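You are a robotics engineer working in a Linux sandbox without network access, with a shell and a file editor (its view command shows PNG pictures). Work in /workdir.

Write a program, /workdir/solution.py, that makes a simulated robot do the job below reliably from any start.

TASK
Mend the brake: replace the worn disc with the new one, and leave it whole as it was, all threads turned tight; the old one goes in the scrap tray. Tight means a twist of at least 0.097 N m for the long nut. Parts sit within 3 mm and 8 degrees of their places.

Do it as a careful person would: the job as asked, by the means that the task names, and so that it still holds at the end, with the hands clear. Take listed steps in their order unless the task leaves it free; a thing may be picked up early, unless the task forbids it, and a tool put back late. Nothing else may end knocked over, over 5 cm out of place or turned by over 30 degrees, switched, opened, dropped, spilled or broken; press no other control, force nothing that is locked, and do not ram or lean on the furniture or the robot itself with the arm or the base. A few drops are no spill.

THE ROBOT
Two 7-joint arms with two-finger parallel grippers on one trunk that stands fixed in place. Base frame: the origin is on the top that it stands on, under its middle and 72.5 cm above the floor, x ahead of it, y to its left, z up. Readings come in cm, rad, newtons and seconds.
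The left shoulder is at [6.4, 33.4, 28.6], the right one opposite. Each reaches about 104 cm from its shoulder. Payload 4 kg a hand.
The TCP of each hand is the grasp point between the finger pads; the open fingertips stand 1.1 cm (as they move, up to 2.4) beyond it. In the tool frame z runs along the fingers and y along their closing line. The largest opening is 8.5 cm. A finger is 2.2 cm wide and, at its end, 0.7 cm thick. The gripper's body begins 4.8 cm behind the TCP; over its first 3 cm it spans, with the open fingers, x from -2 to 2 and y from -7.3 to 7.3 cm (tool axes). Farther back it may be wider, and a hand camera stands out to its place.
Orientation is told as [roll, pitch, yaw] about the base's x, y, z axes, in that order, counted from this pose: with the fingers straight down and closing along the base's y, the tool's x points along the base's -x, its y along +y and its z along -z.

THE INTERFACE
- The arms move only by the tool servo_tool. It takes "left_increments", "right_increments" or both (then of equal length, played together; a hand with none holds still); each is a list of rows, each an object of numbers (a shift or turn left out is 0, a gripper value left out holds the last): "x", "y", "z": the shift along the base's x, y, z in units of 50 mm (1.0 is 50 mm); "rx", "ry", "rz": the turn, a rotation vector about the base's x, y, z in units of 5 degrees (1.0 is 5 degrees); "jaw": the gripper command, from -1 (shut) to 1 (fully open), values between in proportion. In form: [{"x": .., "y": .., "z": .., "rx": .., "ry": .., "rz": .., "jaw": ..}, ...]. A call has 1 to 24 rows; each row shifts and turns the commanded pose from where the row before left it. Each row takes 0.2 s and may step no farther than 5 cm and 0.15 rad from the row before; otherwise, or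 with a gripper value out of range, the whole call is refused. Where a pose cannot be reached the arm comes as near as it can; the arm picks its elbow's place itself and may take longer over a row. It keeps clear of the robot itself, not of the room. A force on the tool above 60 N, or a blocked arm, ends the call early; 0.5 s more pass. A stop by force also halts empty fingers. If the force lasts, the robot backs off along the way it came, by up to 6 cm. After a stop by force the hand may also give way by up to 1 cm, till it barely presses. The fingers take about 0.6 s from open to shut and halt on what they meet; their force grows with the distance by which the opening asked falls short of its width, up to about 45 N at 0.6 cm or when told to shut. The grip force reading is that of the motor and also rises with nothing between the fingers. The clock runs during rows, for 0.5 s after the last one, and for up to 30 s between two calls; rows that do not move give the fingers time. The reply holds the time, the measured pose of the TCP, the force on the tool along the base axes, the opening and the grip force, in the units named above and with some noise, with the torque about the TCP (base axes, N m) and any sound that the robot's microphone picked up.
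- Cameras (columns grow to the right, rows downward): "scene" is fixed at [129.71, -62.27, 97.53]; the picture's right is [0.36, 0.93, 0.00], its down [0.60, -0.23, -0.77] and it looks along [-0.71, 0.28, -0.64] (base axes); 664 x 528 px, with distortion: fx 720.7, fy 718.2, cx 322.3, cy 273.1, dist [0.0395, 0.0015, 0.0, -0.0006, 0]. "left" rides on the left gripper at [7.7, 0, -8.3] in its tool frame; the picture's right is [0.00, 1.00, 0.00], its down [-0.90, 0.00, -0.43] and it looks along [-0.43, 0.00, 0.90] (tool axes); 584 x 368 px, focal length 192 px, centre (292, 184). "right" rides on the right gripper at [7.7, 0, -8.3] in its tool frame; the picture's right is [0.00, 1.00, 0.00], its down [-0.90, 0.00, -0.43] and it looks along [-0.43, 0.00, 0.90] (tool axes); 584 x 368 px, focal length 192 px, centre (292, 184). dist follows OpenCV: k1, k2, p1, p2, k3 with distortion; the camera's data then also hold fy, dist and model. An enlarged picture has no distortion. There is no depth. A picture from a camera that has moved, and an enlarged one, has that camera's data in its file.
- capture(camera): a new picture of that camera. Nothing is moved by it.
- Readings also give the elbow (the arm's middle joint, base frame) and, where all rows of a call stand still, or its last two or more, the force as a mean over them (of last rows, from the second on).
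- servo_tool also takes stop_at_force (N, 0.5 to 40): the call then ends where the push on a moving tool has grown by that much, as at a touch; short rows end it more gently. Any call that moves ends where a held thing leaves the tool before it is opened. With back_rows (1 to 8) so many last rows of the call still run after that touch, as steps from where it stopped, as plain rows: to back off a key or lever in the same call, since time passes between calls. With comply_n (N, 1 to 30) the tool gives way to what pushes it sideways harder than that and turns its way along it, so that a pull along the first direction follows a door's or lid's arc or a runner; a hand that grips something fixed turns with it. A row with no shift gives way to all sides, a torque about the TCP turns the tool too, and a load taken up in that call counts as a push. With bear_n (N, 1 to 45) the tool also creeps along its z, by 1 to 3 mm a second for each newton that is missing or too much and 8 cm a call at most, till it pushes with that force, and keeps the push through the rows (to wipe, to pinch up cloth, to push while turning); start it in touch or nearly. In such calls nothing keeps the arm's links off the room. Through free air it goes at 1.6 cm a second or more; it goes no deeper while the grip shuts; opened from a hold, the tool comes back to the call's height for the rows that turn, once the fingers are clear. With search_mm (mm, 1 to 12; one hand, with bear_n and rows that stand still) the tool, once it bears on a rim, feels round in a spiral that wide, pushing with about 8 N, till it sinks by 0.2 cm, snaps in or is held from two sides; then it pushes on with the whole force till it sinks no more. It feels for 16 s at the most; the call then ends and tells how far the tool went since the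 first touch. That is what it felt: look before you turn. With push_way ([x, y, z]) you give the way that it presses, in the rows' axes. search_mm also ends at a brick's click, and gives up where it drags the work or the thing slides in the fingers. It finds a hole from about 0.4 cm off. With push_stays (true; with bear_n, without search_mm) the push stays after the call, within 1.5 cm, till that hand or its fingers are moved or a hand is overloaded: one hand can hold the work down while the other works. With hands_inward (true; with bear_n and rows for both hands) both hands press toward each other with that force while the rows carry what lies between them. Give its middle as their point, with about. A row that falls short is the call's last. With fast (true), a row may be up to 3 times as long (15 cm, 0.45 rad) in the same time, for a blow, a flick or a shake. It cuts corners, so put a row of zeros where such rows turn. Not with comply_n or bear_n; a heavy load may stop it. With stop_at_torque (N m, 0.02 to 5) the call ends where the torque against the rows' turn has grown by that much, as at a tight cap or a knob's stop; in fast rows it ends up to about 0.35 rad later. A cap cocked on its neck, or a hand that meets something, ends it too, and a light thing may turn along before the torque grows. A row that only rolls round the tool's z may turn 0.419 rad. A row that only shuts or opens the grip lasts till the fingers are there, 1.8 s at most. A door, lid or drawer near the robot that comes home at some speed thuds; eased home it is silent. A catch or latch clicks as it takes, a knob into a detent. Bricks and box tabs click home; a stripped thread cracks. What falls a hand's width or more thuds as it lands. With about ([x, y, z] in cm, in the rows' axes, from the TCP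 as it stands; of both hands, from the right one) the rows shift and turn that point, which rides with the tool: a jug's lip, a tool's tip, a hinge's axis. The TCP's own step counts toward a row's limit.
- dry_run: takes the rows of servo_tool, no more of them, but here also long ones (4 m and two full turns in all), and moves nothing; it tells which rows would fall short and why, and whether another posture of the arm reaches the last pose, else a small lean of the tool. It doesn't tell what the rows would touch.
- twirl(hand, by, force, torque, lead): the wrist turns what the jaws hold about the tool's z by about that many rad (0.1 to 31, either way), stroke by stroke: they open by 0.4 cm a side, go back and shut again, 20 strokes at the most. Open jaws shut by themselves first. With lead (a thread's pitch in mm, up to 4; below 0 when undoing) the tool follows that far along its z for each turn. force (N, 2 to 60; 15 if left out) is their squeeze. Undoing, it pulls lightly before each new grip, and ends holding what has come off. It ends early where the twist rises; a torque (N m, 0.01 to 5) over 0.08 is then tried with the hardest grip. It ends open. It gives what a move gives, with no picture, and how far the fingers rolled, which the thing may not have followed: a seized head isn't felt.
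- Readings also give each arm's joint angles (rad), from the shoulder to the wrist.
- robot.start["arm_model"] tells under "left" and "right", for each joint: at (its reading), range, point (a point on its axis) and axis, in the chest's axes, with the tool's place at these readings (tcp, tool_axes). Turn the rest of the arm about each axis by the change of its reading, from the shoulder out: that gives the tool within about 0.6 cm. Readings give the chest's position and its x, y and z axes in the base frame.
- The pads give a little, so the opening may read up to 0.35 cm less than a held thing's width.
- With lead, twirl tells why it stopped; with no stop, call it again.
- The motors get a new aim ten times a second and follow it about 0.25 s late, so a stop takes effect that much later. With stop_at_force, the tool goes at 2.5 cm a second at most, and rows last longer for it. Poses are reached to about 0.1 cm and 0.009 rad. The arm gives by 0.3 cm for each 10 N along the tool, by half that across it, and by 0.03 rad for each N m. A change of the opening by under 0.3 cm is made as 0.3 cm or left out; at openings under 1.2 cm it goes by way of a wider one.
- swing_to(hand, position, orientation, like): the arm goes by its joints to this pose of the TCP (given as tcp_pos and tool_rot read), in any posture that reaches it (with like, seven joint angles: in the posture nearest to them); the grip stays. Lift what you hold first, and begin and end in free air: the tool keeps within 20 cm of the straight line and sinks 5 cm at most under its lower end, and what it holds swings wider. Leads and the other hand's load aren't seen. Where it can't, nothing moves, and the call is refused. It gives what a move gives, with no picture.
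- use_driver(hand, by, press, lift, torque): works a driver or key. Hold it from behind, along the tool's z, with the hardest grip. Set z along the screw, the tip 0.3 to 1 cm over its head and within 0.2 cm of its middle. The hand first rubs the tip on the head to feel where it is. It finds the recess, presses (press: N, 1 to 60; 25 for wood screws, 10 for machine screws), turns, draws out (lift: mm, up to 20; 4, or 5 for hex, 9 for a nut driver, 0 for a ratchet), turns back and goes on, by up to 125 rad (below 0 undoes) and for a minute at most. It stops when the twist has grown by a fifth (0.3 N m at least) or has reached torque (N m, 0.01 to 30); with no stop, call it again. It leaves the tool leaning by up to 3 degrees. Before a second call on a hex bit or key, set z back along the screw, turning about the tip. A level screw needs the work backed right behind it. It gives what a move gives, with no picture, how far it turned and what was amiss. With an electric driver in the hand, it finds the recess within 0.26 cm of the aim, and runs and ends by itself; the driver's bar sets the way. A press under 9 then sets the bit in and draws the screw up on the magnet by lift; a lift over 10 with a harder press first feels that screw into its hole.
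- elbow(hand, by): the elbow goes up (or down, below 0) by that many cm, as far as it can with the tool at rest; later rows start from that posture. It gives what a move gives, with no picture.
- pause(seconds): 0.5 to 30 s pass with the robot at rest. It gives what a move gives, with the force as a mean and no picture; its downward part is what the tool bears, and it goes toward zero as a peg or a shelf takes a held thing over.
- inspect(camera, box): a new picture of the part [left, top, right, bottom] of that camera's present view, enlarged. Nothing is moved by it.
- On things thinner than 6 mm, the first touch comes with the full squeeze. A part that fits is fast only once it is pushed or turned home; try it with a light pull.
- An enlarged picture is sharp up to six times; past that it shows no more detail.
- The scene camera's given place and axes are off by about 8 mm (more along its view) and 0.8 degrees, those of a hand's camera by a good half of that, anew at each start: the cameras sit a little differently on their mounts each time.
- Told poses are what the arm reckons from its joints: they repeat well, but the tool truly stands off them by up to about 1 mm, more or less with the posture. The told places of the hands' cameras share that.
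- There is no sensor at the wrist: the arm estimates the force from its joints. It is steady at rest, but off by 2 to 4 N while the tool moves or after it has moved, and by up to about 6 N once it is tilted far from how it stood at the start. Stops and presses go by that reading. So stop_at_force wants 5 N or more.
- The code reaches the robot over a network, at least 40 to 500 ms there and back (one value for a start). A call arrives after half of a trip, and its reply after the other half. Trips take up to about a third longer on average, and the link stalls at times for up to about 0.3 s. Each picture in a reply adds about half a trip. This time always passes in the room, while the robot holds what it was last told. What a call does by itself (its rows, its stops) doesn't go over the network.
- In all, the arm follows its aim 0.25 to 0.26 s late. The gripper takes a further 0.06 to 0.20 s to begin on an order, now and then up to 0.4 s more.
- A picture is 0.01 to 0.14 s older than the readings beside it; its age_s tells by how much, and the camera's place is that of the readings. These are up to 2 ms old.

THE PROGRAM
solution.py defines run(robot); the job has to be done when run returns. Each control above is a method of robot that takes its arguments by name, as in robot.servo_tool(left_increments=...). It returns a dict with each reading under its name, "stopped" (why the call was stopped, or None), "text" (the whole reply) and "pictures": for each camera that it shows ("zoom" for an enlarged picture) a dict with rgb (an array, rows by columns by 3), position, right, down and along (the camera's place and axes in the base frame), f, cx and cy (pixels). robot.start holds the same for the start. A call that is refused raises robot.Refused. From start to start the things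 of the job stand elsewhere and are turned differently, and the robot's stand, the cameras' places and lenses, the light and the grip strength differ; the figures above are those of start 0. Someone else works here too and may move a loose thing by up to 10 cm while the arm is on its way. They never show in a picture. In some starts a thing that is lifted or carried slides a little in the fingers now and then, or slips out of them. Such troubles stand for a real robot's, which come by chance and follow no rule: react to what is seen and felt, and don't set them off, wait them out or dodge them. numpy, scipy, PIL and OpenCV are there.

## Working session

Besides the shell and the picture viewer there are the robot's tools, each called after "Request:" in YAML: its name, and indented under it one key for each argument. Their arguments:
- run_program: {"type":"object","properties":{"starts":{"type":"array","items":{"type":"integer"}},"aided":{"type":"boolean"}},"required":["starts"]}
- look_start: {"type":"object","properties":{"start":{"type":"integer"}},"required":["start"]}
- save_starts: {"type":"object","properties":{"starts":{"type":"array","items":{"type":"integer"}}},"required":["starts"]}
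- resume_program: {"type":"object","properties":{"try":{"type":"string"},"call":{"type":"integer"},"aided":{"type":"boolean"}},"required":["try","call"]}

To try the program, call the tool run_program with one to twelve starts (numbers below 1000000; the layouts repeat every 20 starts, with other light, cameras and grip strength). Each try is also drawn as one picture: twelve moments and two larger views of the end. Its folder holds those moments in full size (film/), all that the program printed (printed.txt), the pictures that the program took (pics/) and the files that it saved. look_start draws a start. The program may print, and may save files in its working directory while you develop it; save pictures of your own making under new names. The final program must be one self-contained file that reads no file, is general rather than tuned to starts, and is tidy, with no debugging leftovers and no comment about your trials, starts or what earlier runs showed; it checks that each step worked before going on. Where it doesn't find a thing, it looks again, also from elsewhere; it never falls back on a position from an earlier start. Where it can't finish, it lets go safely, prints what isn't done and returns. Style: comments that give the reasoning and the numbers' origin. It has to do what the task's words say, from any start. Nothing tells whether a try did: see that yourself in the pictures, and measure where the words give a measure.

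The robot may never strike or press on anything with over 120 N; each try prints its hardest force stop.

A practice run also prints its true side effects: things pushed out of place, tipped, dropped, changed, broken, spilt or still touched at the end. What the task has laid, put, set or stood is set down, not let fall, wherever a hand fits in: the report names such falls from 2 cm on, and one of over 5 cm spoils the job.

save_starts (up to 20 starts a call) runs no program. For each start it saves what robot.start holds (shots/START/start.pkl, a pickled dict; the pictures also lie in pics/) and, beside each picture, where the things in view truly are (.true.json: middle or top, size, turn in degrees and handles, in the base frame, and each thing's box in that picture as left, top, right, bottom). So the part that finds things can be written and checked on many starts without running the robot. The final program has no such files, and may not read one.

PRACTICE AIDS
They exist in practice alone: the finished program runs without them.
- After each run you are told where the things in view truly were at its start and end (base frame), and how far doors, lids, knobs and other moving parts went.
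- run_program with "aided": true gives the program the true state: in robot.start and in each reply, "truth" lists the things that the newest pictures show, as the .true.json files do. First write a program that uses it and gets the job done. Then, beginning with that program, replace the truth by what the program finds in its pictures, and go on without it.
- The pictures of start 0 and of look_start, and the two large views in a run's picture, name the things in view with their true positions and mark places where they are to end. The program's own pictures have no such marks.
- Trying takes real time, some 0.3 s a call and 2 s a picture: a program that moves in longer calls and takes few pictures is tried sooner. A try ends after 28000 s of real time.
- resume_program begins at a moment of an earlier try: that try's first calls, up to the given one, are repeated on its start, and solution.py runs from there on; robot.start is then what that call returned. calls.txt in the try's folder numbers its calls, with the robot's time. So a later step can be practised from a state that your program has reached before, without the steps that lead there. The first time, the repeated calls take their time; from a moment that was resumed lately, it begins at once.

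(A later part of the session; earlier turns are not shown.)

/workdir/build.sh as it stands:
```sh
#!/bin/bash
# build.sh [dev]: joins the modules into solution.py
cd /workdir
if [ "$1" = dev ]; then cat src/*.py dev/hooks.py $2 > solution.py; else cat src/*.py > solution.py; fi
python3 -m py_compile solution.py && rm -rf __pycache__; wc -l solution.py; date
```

```bash
cd /workdir; sed -n 1,340p src/f_job.py
```

```text
# ---------------------------------------------------------------- finding things

class Finder:
    """Knows the things of the job, and finds them with the working arm's camera."""

    def __init__(self, robot):
        self.robot = robot
        self.arms = [Arm(robot, side) for side in ("left", "right")]
        self.arm = self.spare = self.bench = None
        self.hood = Part("hood", HOOD_LIES, "green")
        self.nuts = [Part(f"long nut {k}", NUT_LIES, "yellow") for k in (1, 2, 3)]
        self.magnet = Part("magnet", MAGNET_LIES)
        self.worn = Part("worn disc", DISC_LIES)
        self.new = Part("new disc", DISC_LIES, "yellow")
        self.tray = Thing("scrap tray", TRAY, "red")
        self.parts = [self.hood, *self.nuts, self.magnet, self.worn, self.new]
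        self.things = self.parts + [self.tray]

    def travel(self, goal, opening=None):
        """Bring the hand to a pose by a way that clears all that is known."""
        arm = self.arm
        for attempt in range(2):
            why = arm.trace(self.bench.route(arm, goal, 2.5), opening)
            if not why and apart(goal, arm.pose)[0] < 1.0:
                return arm.go(goal) if apart(goal, arm.pose)[0] > 0.2 else None
            arm.aim = arm.pose
            if why and why != OUT_OF_REACH:         # it has met something
                break
        if flat(place_of(goal - arm.pose)) < 5:
            self.bench.refused.append(goal)
        raise Trouble(f"the hand can't get there: {why}")

    def others(self, thing):
        """The other parts whose places are known."""
        return [other for other in self.parts if other is not thing and other.pose is not None]

    def look(self, thing, point=None, half=None):
        """A view of a thing, with everything that may hide it as screens."""
        arm = self.arm
        view = arm.look(point, half)
        view.screens = [(PLATE, self.bench.plate)] + [
            (other.shape, arm.pose @ arm.grasp if other is arm.holding else other.pose)
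            for other in self.others(thing)]
        return view

    # The motor

    def survey(self):
        """Find the motor in the first pictures, or else in new ones from other bearings."""
        pictures = self.robot.start["pictures"].values()
        for bearing in (-0.5, 0.5, 0.0, None):
            for place in hood_candidates([View(picture) for picture in pictures])[:3]:
                with suppress(Trouble):
                    if self.visit(place):
                        return
            if bearing is None:
                raise Impasse("the motor is not to be seen")
            for arm in self.arms:
                arm.stand_by(bearing)
            pictures = [self.robot.capture(camera=name)["pictures"][name]
                        for name in ("scene", "left", "right")]

    def visit(self, place):
        """Look for the hood at a place; if it is there, calibrate on it and map the bench."""
        # 42 cm out lies the middle of the ring in which a hand can work upright.
        arm, spare = sorted(self.arms, key=lambda arm: abs(flat(place - arm.shoulder) - 42))
        self.arm, self.spare, yaw = arm, spare, arm.easy_yaw(place)
        # The spare arm keeps its bearing, where the air is known to be free, or turns to
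        # nearly straight ahead if that is farther from the motor.
        spare.stand_by(max(spare.bearing(place_of(spare.pose)), -0.175 * np.sign(spare.shoulder[1]),
                           key=lambda bearing: abs(wrap(bearing - spare.bearing(place)))))
        arm.rise(HIGH)
        if not arm.swing(pose(place + UP * HIGH, yaw)):
            arm.go(pose(place + UP * HIGH, yaw))
        views, sightings, overviews = [], [], []

        def sight_hood(half, span):
            # Uncalibrated, the hood may seem a centimetre too high or too low.
            view = arm.look(place + UP * 15, half)
            where, score = locate(view, HOOD, pose(place + UP * HOOD_SEAT), span,
                                  sigma=UPRIGHT, count=1, heights=np.arange(-1.6, 1.7, 0.4))
            if score > SEEN:
                views.append(view)
                sightings.append(where)
            return score > SEEN

        if not sight_hood(14, 6):
            return False
        place = place_of(sightings[0]) * [1, 1, 0]
        arm.go(pose(place + UP * HIGH, yaw - 1.3))
        overviews.append(arm.look())
        for turn, z, back in ((-1.3, 25, 0), (0, 28, 6), (1.3, 24, 0)):
            arm.go(pose(place + UP * z + heading(yaw + turn) * back, yaw + turn))
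            sight_hood(9, 2.5)
        arm.rise(HIGH)
        overviews.append(arm.look())
        mount, hood, score = calibrate(views, sightings)
        if len(views) < 3 or score < SEEN:
            return False
        arm.mount = mount
        for view in views + overviews:
            view.remount(mount)
        self.hood.mount(hood)
        plate, _ = locate(views[0], PLATE, at_height(hood, 0), 0.3)
        self.map_bench(plate, overviews)
        return True

    def map_bench(self, plate, overviews):
        """Find the new disc and the tray, with more views from beside the motor if need be."""
        arm, bearing = self.arm, self.arm.bearing(place_of(plate))
        for aside, turn in ((0.5, -1.3), (0.5, 1.3), (-0.5, 1.3), (-0.5, -1.3), (None, None)):
            self.new.pose, self.tray.pose = spot(self.new, overviews), spot(self.tray, overviews)
            if aside is None or not (self.new.pose is None or self.tray.pose is None):
                break
            point = arm.shoulder * [1, 1, 0] + heading(bearing + aside) * 48
            with suppress(Trouble):
                arm.go(pose(point + UP * HIGH, arm.easy_yaw(point) + turn))
            overviews.append(arm.look())
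        self.bench = Bench(plate, overviews, self.things, [arm.shoulder for arm in self.arms])

    def uncover(self, part, shape, z):
        """Find the part that has come to light on the motor's axis; gives the view of it."""
        arm, axis = self.arm, self.bench.motor
        for turn in (0.0, 1.0, -1.0):
            self.travel(pose(axis + UP * 21.5, arm.easy_yaw(axis) + turn), MAX_OPENING)
            view = arm.look(axis + UP * (z + 2), 6)
            where, score = locate(view, shape, pose(axis + UP * z), 0.3)
            if score > SEEN:
                part.mount(where)
                return view
        raise Trouble(f"the {part.name} is not to be seen on the motor")

    def find_clamp(self):
        view = self.uncover(self.magnet, CLAMPED_MAGNET, MAGNET_SEAT)
        self.bench.studs = list(carried(self.magnet.pose, STUDS))
        for nut, stud in zip(self.nuts, self.bench.studs):
            nut.mount(locate(view, NUT, at_height(pose(stud), NUT_SEAT), 0.15)[0])

    # Loose things

    def sight(self, thing, span=1.0):
        """Look closely at a thing where it should be; if it is there, its pose is updated."""
        shape, lying = thing.outline, abs(thing.pose[2, 2]) < 0.5
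        view = self.look(thing, shape.middle(thing.pose), shape.radius + span + 0.8)
        where, score = locate(view, shape, thing.pose, span, 0.0 if lying else np.pi)
        if score < SURE and shape.radius > 1 and not thing.mounted:
            # It may lean on something; a freer fit has to agree clearly better to count.
            leaning, better = fit([view], shape, where, ANYHOW, 0.3)
            if better > score + 0.15:
                where, score = leaning, better
        # Less will do for a loose thing that is found just where it was.
        seen = score > SEEN or (score > 0.4 and not thing.mounted and apart(where, thing.pose)[0] < 0.3)
        if seen:
            thing.pose = where
        return seen

    def viewpoints(self, point):
        """Bring the hand to one free pose after another that looks down on a point, and then
        on the bench round the motor."""
        arm, bench = self.arm, self.bench
        ring = [bench.motor + heading(arm.bearing(bench.motor) + k * QUARTER) * 20 for k in (1, -1, 0, 2)]
        for place, turn in ([(point, turn) for turn in (0.0, 1.3, -1.3)]
                            + [(place, turn) for turn in (1.3, -1.3) for place in ring]):
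            reach = np.clip(flat(place - arm.shoulder), 30, 58)
            place = arm.shoulder * [1, 1, 0] + heading(arm.bearing(place)) * reach
            hands = np.array([pose(place + UP * z, arm.easy_yaw(place) + turn) for z in (28, HIGH)])
            free = bench.room(hands, hand_spheres(MAX_OPENING), bench.solids() + bench.stand) > MARGIN
            # Each hand is some 20 cm across with its camera.
            if free.any() and flat(place - place_of(self.spare.pose)) > 27:
                with suppress(Trouble):
                    self.travel(hands[free.argmax()], None if arm.holding else MAX_OPENING)
                    yield

    def hunt(self, thing):
        """Find a thing that isn't where it was: from above that place, then from elsewhere."""
        if thing.pose is not None:
            thing.lose()
        last = self.bench.motor if thing.lost_at is None else thing.lost_at
        for _ in self.viewpoints(last):
            view = self.look(thing)
            if thing is self.tray:
                thing.pose = spot(thing, [view])
            else:
                for point in self.clues(thing, view, last):
                    if self.identify(thing, point):
                        break
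            if thing.pose is not None:
                return
        raise Impasse(f"the {thing.name} is not to be seen")

    def clues(self, part, view, last):
        """Points at which a wide view may show a part, the nearest to its last place first."""
        points = colour_spots(view, part, self.others(part)) if part.colour else []
        if part.shape is NUT:           # from right above, glare may leave it little colour
            points.append(last * [1, 1, 0] + UP * NUT.height / 2)
        else:
            for lie in (part.lies[0], part.lies[-1]):
                rest = shifted(part.shape.resting(lie.lean), last * [1, 1, 0])
                points += map(part.shape.middle, search(view, lie.shape, rest, 24, np.pi, count=2))
            points.append(self.bench.motor + UP * 14)
        kept = []
        for point in points:
            if all(flat(point - other) > 0.5 * part.shape.radius for other in kept):
                kept.append(point)
        return sorted(kept, key=lambda point: flat(point - last))[:7]

    def identify(self, part, point):
        """Look for a part along the line of sight to a point. Tells if it is there."""
        bench, shape = self.bench, part.shape
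        span = 1.5 + 0.4 * shape.radius
        view = self.look(part, point, shape.radius + span + 1)
        if shape is NUT:                # its colour marks it to within 0.4 cm
            spots = [spot for spot in colour_spots(view, part, self.others(part)) if flat(spot - point) < 3]
            if not spots:
                return False
            point, span = min(spots, key=lambda spot: flat(spot - point)), 0.8
        where, score = None, 0.0
        for method in (locate_resting, locate_askew):
            if score < SURE:
                where, score = likeliest([(where, score)] + [
                    result for floor in bench.floors(view, part, point)
                    for result in method(view, part, point, span, floor) if self.credible(view, part, *result)])
        if where is None:
            return False
        part.pose, middle = where, shape.middle(where)
        if score < SURE or not part.on_bench or min(
                bench.gap(middle, bench.solids(skip=part)), bench.to_unknown[bench.cell(middle)]) < shape.radius + 1:
            self.take_bearings(part, view)
        if part.pose is not None:
            part.found()
        return part.pose is not None

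    def credible(self, view, part, where, score):
        """Whether a fit may be the part: on the bench, of its colour, and not its twin or a
        poor likeness of something else that is known to be there."""
        middle, covered = part.shape.middle(where), view.silhouette(part.shape, where)
        if score < SEEN or not covered.any() or self.bench.to_edge[self.bench.cell(middle)] < 0:
            return False
        # The new disc's lining makes up 0.4 of it; the worn disc and the magnet show no yellow.
        coloured = (view.tint(part.colour or "yellow")[covered].sum()
                    > (0.35 if part.shape is NUT else 0.2) * (~view.glare()[covered]).sum())
        return coloured == bool(part.colour) and not any(
            (other.shape is part.shape or score < SURE)
            and np.linalg.norm(middle - other.shape.middle(other.pose)) < 1.1 for other in self.others(part))

    def take_bearings(self, part, first):
        """Fix a part's height and lean with a second view, since one tells them poorly.
        If no second view shows it, it is given up as a mistake."""
        shape, seen, back = part.outline, part.pose, self.arm.aim
        part.pose = None
        for _ in islice(self.viewpoints(shape.middle(seen)), 4):
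            if np.linalg.norm(place_of(self.arm.pose @ CAMERA) - first.eye) < 7:
                continue
            views = [first, self.look(part, shape.middle(seen), shape.radius + 3)]
            again, _ = locate(views[1], shape, seen, 2.0, 0.0, count=2)
            middle = triangulate(views, [shape.middle(seen), shape.middle(again)])
            where, score = fit(views, shape, shifted(seen, middle - shape.middle(seen)), ANYHOW)
            if all(self.credible(view, part, where, score) for view in views):
                sunk = part.shape.resting(lean_of(where))[2, 3] - where[2, 3]
                part.pose = shifted(where, UP * max(sunk, 0))       # nothing lies in the bench
                return
        self.travel(back)


# ---------------------------------------------------------------- handling them

class Handler(Finder):
    """Takes parts and sets them down."""

    def approach(self, part, hold):
        """Hover short of a hold and look. Unless the part has moved too far for that hold, go
        in until the hand is there or touches, and give the pose that it went for."""
        arm, planned = self.arm, part.pose @ hold
        self.travel(planned @ pose(UP * HOVER), arm.grip.wide)
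        if not self.sight(part, 0.3 if part.mounted else 1.2):
            part.lose()
            raise Trouble(f"the {part.name} is not where it was")
        hand = part.pose @ hold
        distance, angle = apart(planned, hand)
        if distance > 0.6 or angle > 0.2:
            return None
        arm.go(hand @ pose(UP * 3.0), exact=True)
        arm.lower(hand, step=0.5)
        return hand

    def pick(self, part, goals):
        """Grip a part so that it can be brought to one of the goals. Tells if there is such a hold."""
        arm = self.arm
        for attempt in range(6):
            best = self.bench.best_hold(arm, part, goals)
            if best is None:
                return False
            part.pose, arm.grip, hold = best
            arm.lie, hand = part.lie, self.approach(part, hold)
            if hand is None:
                continue
            if apart(hand, arm.pose)[0] < 0.45 and abs(arm.jaw(0) - arm.grip.width) < 0.25:
                arm.holding, arm.grasp = part, np.linalg.inv(arm.pose) @ part.pose
                arm.grasp[1, 3] = np.linalg.inv(hold)[1, 3]         # the fingers centre it
                if part.mounted and not part.handled:
                    # They also draw the hand over it, which shows its seat as the arm reckons.
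                    part.seat = pose(place_of(arm.pose @ arm.grasp), yaw_of(part.seat))
                part.handled = True
                return True
            self.let_go()
            if attempt % 2:
                self.bench.refused.append(hand)
        raise Trouble(f"the {part.name} could not be gripped")

    def check_grasp(self):
        """See how the held part lies in the fingers, and note it if it has slid."""
        arm, shape = self.arm, self.arm.lie.shape
        expected = arm.pose @ arm.grasp
        view = arm.look(carried(expected, shape.points.mean(0)), shape.radius + 1)
        arm.grasp = np.linalg.inv(view.hand) @ locate_held(view, shape, expected)

    def lift(self):
        """Draw the held part straight up: off the motor's studs, or just clear of the bench."""
        arm, part = self.arm, self.arm.holding
        z = (arm.pose @ arm.grasp)[2, 3]
        arm.rise(arm.aim[2, 3] + max(STUD_TOP + 1.2 - z if z > 9 else 0.0, 1.5), step=0.6)
        part.mounted = False
        self.check_grasp()

    def let_go(self):
        """Open the fingers and back off along them."""
        arm = self.arm
        if arm.holding:
            arm.release()
        arm.jaw(arm.grip.wide)
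        arm.aim = arm.pose
        arm.go(arm.aim @ pose(UP * HOVER), step=1.5)

    def bring(self, target, above):
        """Carry the held part to some way above a pose, and see how it lies in the fingers.
        It stays clear of the things around until then, since it may have slid."""
        arm, bench = self.arm, self.bench
        hand = shifted(target, UP * above) @ np.linalg.inv(arm.grasp)
        z, = bench.safe_heights(hand[None], load_spheres(arm), bench.solids(skip=arm.holding))
        self.travel(at_height(hand, z))
```

```bash
cd /workdir; sed -n 340,670p src/f_job.py
```

```text
        self.travel(at_height(hand, z))
        self.check_grasp()

    def set_down(self, target):
        """Stand the held part at a pose and let go of it. Tells if it came to rest there."""
        arm = self.arm
        self.bring(target, 3.0)
        hand = target @ np.linalg.inv(arm.grasp)
        above = at_height(hand, max(arm.z - 0.5, hand[2, 3] + 3.0))
        arm.go(above)
        if arm.lower(shifted(hand, UP * -2.5), step=0.4):
            early = arm.z - hand[2, 3]
            if early < 0.55:
                arm.release().pose = target
                self.let_go()
                return True
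            # Either something lies under it or it has sagged unseen; another place will tell.
            arm.grasp = np.linalg.inv(arm.pose) @ shifted(arm.pose @ arm.grasp, UP * -min(early, 1.5))
        arm.rise(above[2, 3], step=1.0)
        return False

    def park(self):
        """Set the held part down on the bare bench: nearer to upright if the hold allows."""
        arm, part, tried = self.arm, self.arm.holding, []
        for attempt in range(4):
            targets = (self.bench.best_goal(arm, self.bench.places(arm, part, lean, tried))
                       for lean in arm.lie.aims)
            target = next((target for target in targets if target is not None), None)
            if target is None:
                break
            if self.set_down(target):
                return self.sight(part) or self.hunt(part)
            tried.append(place_of(target))
        raise Impasse(f"there is no free place on the bench for the {part.name}")

    def drag(self, part):
        """Draw a part that can't be gripped into the open, with the shut fingertips on top of it."""
        arm, best = self.arm, self.bench.best_drag(self.arm, part)
        if best is None:
            part.lose()                 # its pose may be wrong: it is to be looked at anew
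            self.bench.refused.clear()
            raise Trouble(f"the {part.name} lies where the hand can't take it")
        arm.grip, (hand, way) = TOUCHING, best
        if self.approach(part, np.linalg.inv(part.pose) @ hand) is not None:
            if arm.lower(shifted(arm.aim, UP * -1.0)):
                arm.press([step_row(np.eye(4), pose(way / 10))] * 10, bear_n=TOUCH)
            arm.rise(arm.z + 1.0, step=0.5)
            self.let_go()
            self.hunt(part)

    def shift(self, part):
        """Move a part to a good place on the bench, righting it by one step if that can be done."""
        if any(self.pick(part, self.bench.places(self.arm, part, lean)) for lean in part.lie.aims):
            self.lift()
            self.park()
        else:
            self.drag(part)

    def take(self, part, goals):
        """Pick up a part with a hold that serves at a goal; if there is none as it lies,
        right it and move it to an easier place first."""
        if part.pose is None:
            self.hunt(part)
        for attempt in range(10):
            if self.pick(part, goals):
                return self.lift()
            self.shift(part)
        raise Impasse(f"the {part.name} can't be brought to its place")

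    def withdraw(self):
        """Bring the hand high over the motor, and the arm back into its easy posture."""
        arm, motor = self.arm, self.bench.motor
        goal = pose(motor + UP * HIGH, arm.easy_yaw(motor))
        try:
            self.travel(goal)
        except Trouble:
            arm.rise(HIGH)
        if arm.z > TALL + 5 and abs(arm.postures(goal)[0] - arm.read("joint angles")).max() > 1.0:
            arm.swing(goal)

    def free_hand(self):
        """Let go of a part that is in its place; lay down any other."""
        part = self.arm.holding
        if part and part.mounted:
            self.let_go()
        elif part:
            self.lift()
            self.park()


# ---------------------------------------------------------------- the job

THREAD_PITCH = 1.25     # mm
THREAD_TURN = 37.5      # rad from where a nut's thread takes to where it is tight
TIGHT = 0.097           # N m, as the task asks


def number_after(words, text):
    match = re.search(words + r" *(-?[\d.]*\d)", text)
    return float(match.group(1)) if match else 0.0


class Job(Handler):
    def steps(self):
        """Each step goes by the present state of things, so it can be begun again."""
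        return ([("find the motor", self.survey)]
                + [(f"take off the {part.name}", partial(self.take_off, part))
                   for part in (self.hood, *self.nuts, self.magnet)]
                + [("put the worn disc in the scrap tray", self.scrap)]
                + [(f"fit the {part.name}", partial(self.put_on, part))
                   for part in (self.new, self.magnet, *self.nuts, self.hood)])

    def persist(self, step, attempts=12):
        """Do a step; after any trouble, put things in order and begin it again."""
        for attempt in range(1, attempts + 1):
            try:
                if attempt > 1:
                    self.recover()
                return step()
            except Trouble as trouble:
                if isinstance(trouble, Impasse) or attempt == attempts:
                    raise
                print(f"Trying again: {trouble}.")

    def recover(self):
        """Empty the hand, find what is lost, and clear away what is in the way."""
        if self.bench is None:
            return
        self.free_hand()
        self.withdraw()
        self.find_lost()
        for part in filter(self.in_the_way, self.parts):
            self.shift(part)
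            self.find_lost()

    def find_lost(self):
        for part in [part for part in self.parts if part.lost]:
            with suppress(Impasse):     # it may come to light before it is needed
                self.hunt(part)
            # What has fallen may have struck others.
            place = part.lost_at if part.lost else place_of(part.pose)
            for other in self.others(part):
                if not other.mounted and flat(place_of(other.pose) - place) < other.shape.radius + 12:
                    with suppress(Impasse):
                        self.hunt(other)

    def in_the_way(self, part):
        """Whether a loose part lies on something else, or, being hollow, may hide what is lost."""
        if part.pose is None or part.mounted or part is self.worn and self.scrapped():
            return False
        return not part.on_bench or part is self.hood and any(
            other.lost and flat(other.lost_at - place_of(part.pose)) < HOOD.radius for other in self.parts)

    def finish(self):
        """Leave with the hand empty and clear of the work."""
        arm = self.arm
        if self.bench is None:
            return
        with suppress(Trouble):
            self.free_hand()
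        with suppress(Trouble):
            # With no proper place for it, a part is lowered onto whatever is below.
            if arm.holding and arm.lower(at_height(arm.aim, 2.0), step=0.5):
                self.let_go()
        with suppress(Trouble):
            self.withdraw()

    # Taking apart

    def take_off(self, part):
        if part.seat is None:
            self.find_clamp()
        if not part.mounted:
            return
        # A nut is first turned where it is.
        goals = (Goals(part.pose, lean=part.seat_lean) if part.shape is NUT
                 else self.bench.places(self.arm, part, 0.0))
        if not self.pick(part, goals):
            raise Impasse(f"the {part.name} is out of reach")
        if part.shape is NUT:
            self.unscrew(part)
        self.lift()
        self.park()

    def twirl(self, nut, **arguments):
        """One call's worth of strokes. Gives why it stopped and how far the fingers rolled."""
        arm = self.arm
        arm.holding = None              # the fingers open between strokes
        reply = arm.call("twirl", hand=arm.side, **arguments)
        arm.aim = arm.pose
        nut.pose = arm.pose @ arm.grasp
        if abs(arm.read("opening") - arm.grip.width) < 0.3:
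            arm.holding = nut
        return reply["stopped"] or "", abs(number_after("fingers rolled:", reply["text"]))

    def unscrew(self, nut):
        # The thread is six turns long, and a call makes two or three.
        for attempt in range(6):
            why, _ = self.twirl(nut, by=-31, lead=-THREAD_PITCH)
            if "come off" in why and self.arm.holding:
                return
            if "come off" in why or "left the tool" in why:
                break
        self.let_go()
        raise Trouble(f"the {nut.name} did not come off into the fingers")

    def scrapped(self):
        """Whether the worn disc lies flat on the tray's floor."""
        if self.worn.pose is None or self.tray.pose is None:
            return False
        x, y, z = carried(np.linalg.inv(self.tray.pose), DISC.middle(self.worn.pose))
        return abs(x) < TRAY_HALVES[0] - 3 and abs(y) < TRAY_HALVES[1] - 3 and z < 2.3

    def tray_places(self):
        """Goals on the tray's floor, 1.7 cm or more from its walls. Either side may be up."""
        poses = np.array([pose((x, y, TRAY_FLOOR), yaw) @ DISC.resting(lean)
                          for x, y in ((0, 0), (2.2, 0), (-2.2, 0), (0, 1.2), (0, -1.2))
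                          for yaw in ALL_ROUND for lean in (0.0, np.pi)])
        return Goals(self.tray.pose @ poses, -0.1 * np.linalg.norm(poses[:, :2, 3], axis=1), free=True)

    def scrap(self):
        arm, worn, tray = self.arm, self.worn, self.tray
        if worn.seat is None:
            self.uncover(worn, DISC, DISC_SEAT)
        if tray.pose is None:
            self.hunt(tray)
        if not self.scrapped():
            self.take(worn, self.tray_places())
        while arm.holding:
            target, before = self.bench.best_goal(arm, self.tray_places()), tray.pose
            if target is None:
                raise Trouble("the tray is out of reach with this hold")
            self.bring(target, 8.0)
            if not self.sight(tray, 2.0):
                self.hunt(tray)
            if apart(before, tray.pose)[0] < 1.0:
                if not self.set_down(tray.pose @ np.linalg.inv(before) @ target):
                    raise Trouble("the worn disc doesn't reach the tray's floor")
                if not self.sight(worn):
                    self.hunt(worn)
        if not self.scrapped():
            raise Trouble("the worn disc is not in the tray")
        self.new.seat = worn.seat

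    # Putting together

    def put_on(self, part):
        arm = self.arm
        self.take_off(part)             # an earlier attempt may have left it on badly
        # Hexagons go on any of six ways; hood and magnet go back just as they were.
        ways = 6 if part.shape.period == SIXTH else 1
        seats = Goals([turned(part.seat, k * SIXTH) for k in range(ways)], lean=part.seat_lean)
        self.take(part, seats)
        target = self.bench.best_goal(arm, seats)
        if target is not None:
            self.bring(target, STUD_TOP + 2.6 - target[2, 3])
            target = self.bench.best_goal(arm, seats)
        if target is None:
            raise Trouble(f"the {part.name} has slid too far in the fingers")
        self.seat(part, target)
        part.mounted = True
        if part.shape is NUT:
            self.tighten(part)
        self.let_go()
        part.pose = target
        if not (self.sight(part, 0.3) and part.in_place):
            part.lose()
            raise Trouble(f"the {part.name} is not in its place")

    def seat(self, part, target):
        """Lower the held part into its place; a nut as far as its thread lets it."""
        arm = self.arm
        # A nut's thread takes 0.75 cm up, and it stands 1.45 cm up on the stud's tip. The
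        # other parts stand 2 cm or more too high if they miss.
        rest, slack = (0.75, 0.35) if part.shape is NUT else (0.0, 0.4)
        hand = shifted(target, UP * rest) @ np.linalg.inv(arm.grasp)

        def home():
            return arm.z - hand[2, 3] < slack

        arm.go(at_height(target, STUD_TOP + 0.8) @ np.linalg.inv(arm.grasp), exact=True)
        arm.lower(shifted(hand, UP * -0.5), step=0.3)
        if not home():
            arm.press([{}, {}], bear_n=10, search_mm=4)
        if not home() and part is not self.hood:
            # A hexagon or three holes may also miss by their turn: rock it by 8 degrees.
            arm.press([{"rz": 0.4}] * 4 + [{"rz": -0.4}] * 8 + [{"rz": 0.4}] * 4, bear_n=8)
        if part is self.hood:
            # Its snap fit takes up to 30 N, and is heard.
            for attempt in range(3):
                arm.press([{}] * 12, bear_n=35)
                if "snap" in arm.reply["text"]:
                    break
            else:
                raise Trouble("the hood does not snap on")
        if not home():
            raise Trouble(f"the {part.name} does not go home")

    def tighten(self, nut):
        """Turn a nut down to twice the twist asked for. A weak grip slips round the hexagon
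        before that, and a third over it is then enough. An early stop means a cocked nut."""
        total = 0.0
        while total < 1.6 * THREAD_TURN:
            why, rolled = self.twirl(nut, by=31, lead=THREAD_PITCH, torque=round(2 * TIGHT, 1))
            total += max(rolled, 1.0)
            tight = "torque asked" in why or number_after("slip, at about", why) > 1.33 * TIGHT
            if tight and total > 0.8 * THREAD_TURN:
                return
            if why:
                break
        self.let_go()
        raise Trouble(f"the {nut.name} does not turn tight")


def run(robot):
    job = Job(robot)
    steps = job.steps()
    for index, (_, step) in enumerate(steps):
        try:
            job.persist(step)
        except Trouble as trouble:
            print(f"Stopped: {trouble}. Not done: " + "; ".join(name for name, _ in steps[index:]))
            break
    job.finish()
```

```bash
cd /workdir; ./build.sh; grep -n -i -E "truth|chaos|hook" solution.py | head
```

```text
2081 solution.py
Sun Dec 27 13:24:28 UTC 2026
```

Request:
run_program:
  starts: [2000,2001,2002,2003,2004,2005,2006,2007,2008,2011,2015,2017]

```text
start 2000: the program ran to its end; ended at 1516 s after 256 calls; force stops 0; side effects: none; picture: runs/035_start2000/film.png
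truly, at the start (base frame, cm): new disc middle [20.6, -31.5, 1.1], turned -94.0 degrees; brake hood middle [35.0, -18.0, 14.0], turned 0.0 degrees; scrap tray top [65.0, -18.7, 0.4], turned -8.0 degrees; leaflet middle [38.6, 8.5, 13.3], turned 10.0 degrees; scrap tray middle [65.0, -18.7, 1.8], turned -8.0 degrees
truly, at the end (base frame, cm): brake hood middle [35.0, -18.0, 14.0], turned 0.0 degrees; worn disc middle [65.0, -18.7, 1.5], turned -8.0 degrees; scrap tray top [65.0, -18.7, 0.4], turned -8.0 degrees; leaflet middle [38.6, 8.5, 13.3], turned 10.0 degrees
Trying again: the right hand is held up.
Trying again: the new disc is not where it was.

start 2001: the program ran to its end; ended at 1527 s after 239 calls; force stops 0; side effects: none; picture: runs/035_start2001/film.png
truly, at the start (base frame, cm): new disc middle [31.2, -17.4, 1.1], turned 9.0 degrees; brake hood middle [55.0, -18.0, 14.0], turned 0.0 degrees; scrap tray top [85.7, -13.1, 0.4], turned -14.0 degrees; leaflet middle [48.1, 11.7, 13.3], turned -14.0 degrees
truly, at the end (base frame, cm): new disc middle [55.0, -18.0, 11.6], turned 0.0 degrees; brake hood middle [55.0, -18.0, 14.0], turned 0.0 degrees; worn disc middle [83.6, -12.6, 1.5], turned -13.0 degrees; scrap tray top [85.7, -13.1, 0.4], turned -14.0 degrees; leaflet middle [48.1, 11.7, 13.3], turned -14.0 degrees

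start 2002: the program ran to its end; ended at 1466 s after 241 calls; force stops 0; side effects: none; picture: runs/035_start2002/film.png
truly, at the start (base frame, cm): new disc middle [29.6, -9.5, 1.1], turned 143.0 degrees; brake hood middle [45.0, -18.0, 14.0], turned 0.0 degrees; scrap tray top [73.1, -24.3, 0.4], turned -11.0 degrees; leaflet middle [34.3, 11.9, 13.3], turned 12.0 degrees
truly, at the end (base frame, cm): new disc middle [45.0, -18.0, 11.6], turned 123.0 degrees; brake hood middle [45.0, -18.0, 14.0], turned 1.0 degrees; worn disc middle [73.2, -24.3, 1.5], turned -26.0 degrees; scrap tray top [73.2, -24.3, 0.4], turned -11.0 degrees; leaflet middle [34.3, 11.9, 13.3], turned 12.0 degrees

start 2003: the program ran to its end; ended at 1507 s after 234 calls; force stops 0; side effects: none; picture: runs/035_start2003/film.png
truly, at the start (base frame, cm): new disc middle [25.8, -24.3, 1.1], turned -57.0 degrees; brake hood middle [45.0, -18.0, 14.0], turned 0.0 degrees; scrap tray top [63.5, -13.6, 0.4], turned 4.0 degrees; leaflet middle [27.9, 12.9, 13.3], turned 0.0 degrees; scrap tray middle [63.5, -13.6, 1.8], turned 4.0 degrees
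truly, at the end (base frame, cm): new disc middle [45.0, -18.0, 11.6], turned 63.0 degrees; brake hood middle [45.0, -18.0, 14.0], turned 1.0 degrees; worn disc middle [63.5, -13.7, 1.5], turned -11.0 degrees; scrap tray top [63.5, -13.6, 0.4], turned 4.0 degrees; scrap tray middle [63.5, -13.6, 1.8], turned 4.0 degrees; leaflet middle [27.9, 12.9, 13.3], turned 0.0 degrees

start 2004: the program ran to its end; ended at 1508 s after 235 calls; force stops 0; side effects: none; picture: runs/035_start2004/film.png
truly, at the start (base frame, cm): new disc middle [17.6, -21.5, 1.1], turned 166.0 degrees; brake hood middle [45.0, -18.0, 14.0], turned 0.0 degrees; scrap tray top [78.0, -17.5, 0.4], turned -18.0 degrees; leaflet middle [32.4, 10.2, 13.3], turned 17.0 degrees
truly, at the end (base frame, cm): brake hood middle [45.0, -18.0, 14.0], turned 1.0 degrees; worn disc middle [75.8, -16.7, 1.5], turned -18.0 degrees; scrap tray top [78.0, -17.5, 0.4], turned -18.0 degrees; leaflet middle [32.4, 10.2, 13.3], turned 17.0 degrees

start 2005: the program ran to its end; ended at 1530 s after 243 calls; force stops 0; side effects: none; picture: runs/035_start2005/film.png
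truly, at the start (base frame, cm): new disc middle [34.4, -28.5, 1.1], turned 52.0 degrees; brake hood middle [55.0, -18.0, 14.0], turned 0.0 degrees; scrap tray top [88.9, -16.0, 0.4], turned 7.0 degrees; leaflet middle [60.0, 17.5, 13.3], turned 13.0 degrees
truly, at the end (base frame, cm): new disc middle [55.0, -18.0, 11.6], turned 59.0 degrees; brake hood middle [55.0, -18.0, 14.0], turned 2.0 degrees; worn disc middle [86.6, -16.3, 1.5], turned -22.0 degrees; scrap tray top [88.9, -16.0, 0.4], turned 7.0 degrees; leaflet middle [60.0, 17.5, 13.3], turned 13.0 degrees
Trying again: the magnet slipped out of the fingers.

start 2006: the program ran to its end; ended at 1579 s after 239 calls; force stops 0; side effects: none; picture: runs/035_start2006/film.png
truly, at the start (base frame, cm): new disc middle [15.7, -22.7, 1.1], turned 153.0 degrees; brake hood middle [35.0, -18.0, 14.0], turned 0.0 degrees; scrap tray top [62.7, -23.3, 0.4], turned 4.0 degrees; leaflet middle [35.3, 8.7, 13.3], turned 18.0 degrees; scrap tray middle [62.7, -23.3, 1.8], turned 4.0 degrees
truly, at the end (base frame, cm): brake hood middle [35.0, -18.0, 14.0], turned 0.0 degrees; worn disc middle [62.7, -23.3, 1.5], turned -26.0 degrees; scrap tray top [62.7, -23.3, 0.4], turned 4.0 degrees; leaflet middle [35.3, 8.7, 13.3], turned 18.0 degrees

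start 2007: the program ran to its end; ended at 1496 s after 243 calls; force stops 0; side effects: none; picture: runs/035_start2007/film.png
truly, at the start (base frame, cm): new disc middle [32.5, -32.4, 1.1], turned -42.0 degrees; brake hood middle [35.0, -18.0, 14.0], turned 0.0 degrees; scrap tray top [67.4, -28.3, 0.4], turned 4.0 degrees; leaflet middle [30.7, 5.5, 13.3], turned -11.0 degrees; scrap tray middle [67.4, -28.3, 1.8], turned 4.0 degrees
truly, at the end (base frame, cm): new disc middle [35.0, -18.0, 11.6], turned 121.0 degrees; brake hood middle [35.0, -18.0, 14.0], turned 0.0 degrees; worn disc middle [67.5, -28.3, 1.5], turned -9.0 degrees; scrap tray top [67.4, -28.3, 0.4], turned 4.0 degrees; leaflet middle [30.7, 5.5, 13.3], turned -11.0 degrees

start 2008: the program ran to its end; ended at 1532 s after 266 calls; force stops 0; side effects: none; picture: runs/035_start2008/film.png
truly, at the start (base frame, cm): new disc middle [22.0, -29.5, 1.1], turned 73.0 degrees; brake hood middle [45.0, -18.0, 14.0], turned 0.0 degrees; scrap tray top [72.0, -16.4, 0.4], turned 12.0 degrees; leaflet middle [41.6, 4.8, 13.3], turned -3.0 degrees
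truly, at the end (base frame, cm): new disc middle [45.0, -18.0, 11.6], turned 64.0 degrees; brake hood middle [45.0, -18.0, 14.0], turned 1.0 degrees; worn disc middle [72.0, -16.4, 1.5], turned -3.0 degrees; scrap tray top [72.0, -16.4, 0.4], turned 12.0 degrees; leaflet middle [41.6, 4.8, 13.3], turned -3.0 degrees
Trying again: the long nut 3 slipped out of the fingers.
Trying again: the long nut 3 is not where it was.

start 2011: the program ran to its end; ended at 1527 s after 232 calls; force stops 0; side effects: none; picture: runs/035_start2011/film.png
truly, at the start (base frame, cm): new disc middle [23.2, -33.9, 1.1], turned -131.0 degrees; brake hood middle [13.0, -15.0, 14.0], turned 90.0 degrees; scrap tray top [16.6, 12.6, 0.4], turned 96.0 degrees
truly, at the end (base frame, cm): new disc middle [13.0, -15.0, 11.6], turned -150.0 degrees; brake hood middle [13.0, -15.0, 14.0], turned 91.0 degrees; worn disc middle [16.6, 12.6, 1.5], turned 80.0 degrees; scrap tray top [16.6, 12.6, 0.4], turned 96.0 degrees

start 2015: the program ran to its end; ended at 1517 s after 246 calls; force stops 0; side effects: none; picture: runs/035_start2015/film.png
truly, at the start (base frame, cm): new disc middle [25.9, -40.4, 1.1], turned -98.0 degrees; brake hood middle [18.0, -15.0, 14.0], turned 90.0 degrees; scrap tray top [19.3, 16.4, 0.4], turned 113.0 degrees
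truly, at the end (base frame, cm): new disc middle [18.0, -15.0, 11.6], turned -150.0 degrees; brake hood middle [18.0, -15.0, 14.0], turned 93.0 degrees; worn disc middle [19.5, 16.5, 1.5], turned 127.0 degrees; scrap tray top [19.3, 16.4, 0.4], turned 113.0 degrees; leaflet middle [-14.0, -27.9, 13.3], turned 99.0 degrees

start 2017: the program ran to its end; ended at 1588 s after 275 calls; force stops 0; side effects: none; picture: runs/035_start2017/film.png
truly, at the start (base frame, cm): new disc middle [27.0, -11.0, 1.1], turned 166.0 degrees; brake hood middle [18.0, 5.0, 14.0], turned 90.0 degrees; scrap tray top [22.0, 24.3, 0.4], turned 91.0 degrees; scrap tray middle [22.0, 24.3, 1.8], turned 91.0 degrees
truly, at the end (base frame, cm): new disc middle [18.0, 5.0, 11.6], turned -148.0 degrees; brake hood middle [18.0, 5.0, 14.0], turned 89.0 degrees; worn disc middle [21.9, 24.3, 1.5], turned 109.0 degrees; scrap tray top [22.0, 24.3, 0.4], turned 91.0 degrees; scrap tray middle [22.0, 24.3, 1.8], turned 91.0 degrees
Trying again: the worn disc slipped out of the fingers.
Trying again: the new disc is not where it was.
```

```bash
cd /workdir; cp solution.py old/solution_035.py; ls runs/035_start2000 runs/035_start2000/pics | head -40; cat runs/035_start2000/printed.txt; head -c 1500 runs/035_start2000/calls.txt; cat off.sh; cat sheet.py
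```

```text
runs/035_start2000:
calls.txt
film
film.png
pics
printed.txt
solution.py

runs/035_start2000/pics:
000_left.json
000_left.png
000_right.json
000_right.png
000_scene.json
000_scene.png
007_zoom.json
007_zoom.png
009_right.json
009_right.png
012_zoom.json
012_zoom.png
014_zoom.json
014_zoom.png
017_zoom.json
017_zoom.png
019_right.json
019_right.png
022_zoom.json
022_zoom.png
030_zoom.json
030_zoom.png
033_zoom.json
033_zoom.png
042_zoom.json
042_zoom.png
044_zoom.json
044_zoom.png
047_zoom.json
047_zoom.png
058_zoom.json
Trying again: the right hand is held up.
Trying again: the new disc is not where it was.
1 1.1 s servo_tool
2 9.1 s swing_to
3 10.0 s servo_tool
4 17.8 s swing_to
5 17.8 s inspect
6 21.8 s servo_tool
7 21.9 s capture
8 23.9 s servo_tool
9 24.0 s inspect
10 27.8 s servo_tool
11 27.8 s inspect
12 31.6 s servo_tool
13 31.7 s inspect
14 34.5 s servo_tool
15 34.5 s capture
16 39.5 s servo_tool
17 39.6 s inspect
18 40.4 s servo_tool
19 41.2 s servo_tool
20 42.0 s servo_tool
21 44.1 s servo_tool
22 45.6 s servo_tool
23 48.8 s servo_tool
24 48.9 s inspect
25 52.2 s servo_tool
26 52.2 s inspect
27 53.1 s servo_tool
28 58.5 s servo_tool
29 60.8 s servo_tool
30 62.0 s servo_tool
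31 63.1 s servo_tool
32 64.9 s servo_tool
33 65.0 s inspect
34 68.0 s servo_tool
35 68.1 s inspect
36 71.3 s servo_tool
37 71.4 s inspect
38 72.3 s servo_tool
39 74.5 s servo_tool
40 75.7 s servo_tool
41 152.5 s twirl
42 221.5 s twirl
43 271.5 s twirl
44 273.1 s servo_tool
45 273.1 s inspect
46 279.0 s servo_tool
47 282.6 s servo_tool
48 282.6 s inspect
49 283.5 s servo_tool
50 286.8 s servo_tool
51 288.0 s servo_tool
52 288.9 s servo_tool
53 290.7 s servo_tool
54 290.8 s inspect
55 294.9 s servo_tool
56 295.0 s inspect
57 296.0 s servo_tool
58 298.1 s servo_tool
59 299.1 s servo_tool
60 361.2 s twirl
61 427.9 s twirl
62 493.8 s twirl
63 495.4 s servo_tool
64 495.4 s inspect
65 501.2 s servo_tool
66 505.2 s servo_tool
67 505.3 s inspect
68 506.1 s servo_tool
69 509.5 s servo_tool
70 510.7 s servo_tool
71 511.9 s servo_tool
72 513.6 s servo_tool
73 513.7 s inspect
74 517.2 s servo_tool
75 517.3 s ins#!/bin/bash
# usage: off.sh < script : runs a script after the program's modules and the offline helpers
cd /workdir; cat src/*.py dev/off.py - > /tmp/off_$$.py; python3 /tmp/off_$$.py "$@"; rm /tmp/off_$$.py
import sys,glob
from PIL import Image, ImageDraw
# usage: sheet.py out cols scale files...
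out,cols,sc=sys.argv[1],int(sys.argv[2]),float(sys.argv[3]); fs=sys.argv[4:]
ims=[Image.open(f).convert('RGB') for f in fs]
ims=[i.resize((int(i.width*sc),int(i.height*sc)),Image.LANCZOS) for i in ims]
w=max(i.width for i in ims);h=max(i.height for i in ims)
W=Image.new('RGB',(w*cols,h*((len(ims)+cols-1)//cols)))
for k,i in enumerate(ims):
    ImageDraw.Draw(i).text((3,3),'/'.join(fs[k].split('/')[-3:]).replace('/pics',''),fill=(255,255,0))
    W.paste(i,((k%cols)*w,(k//cols)*h))
W.save(out)
```

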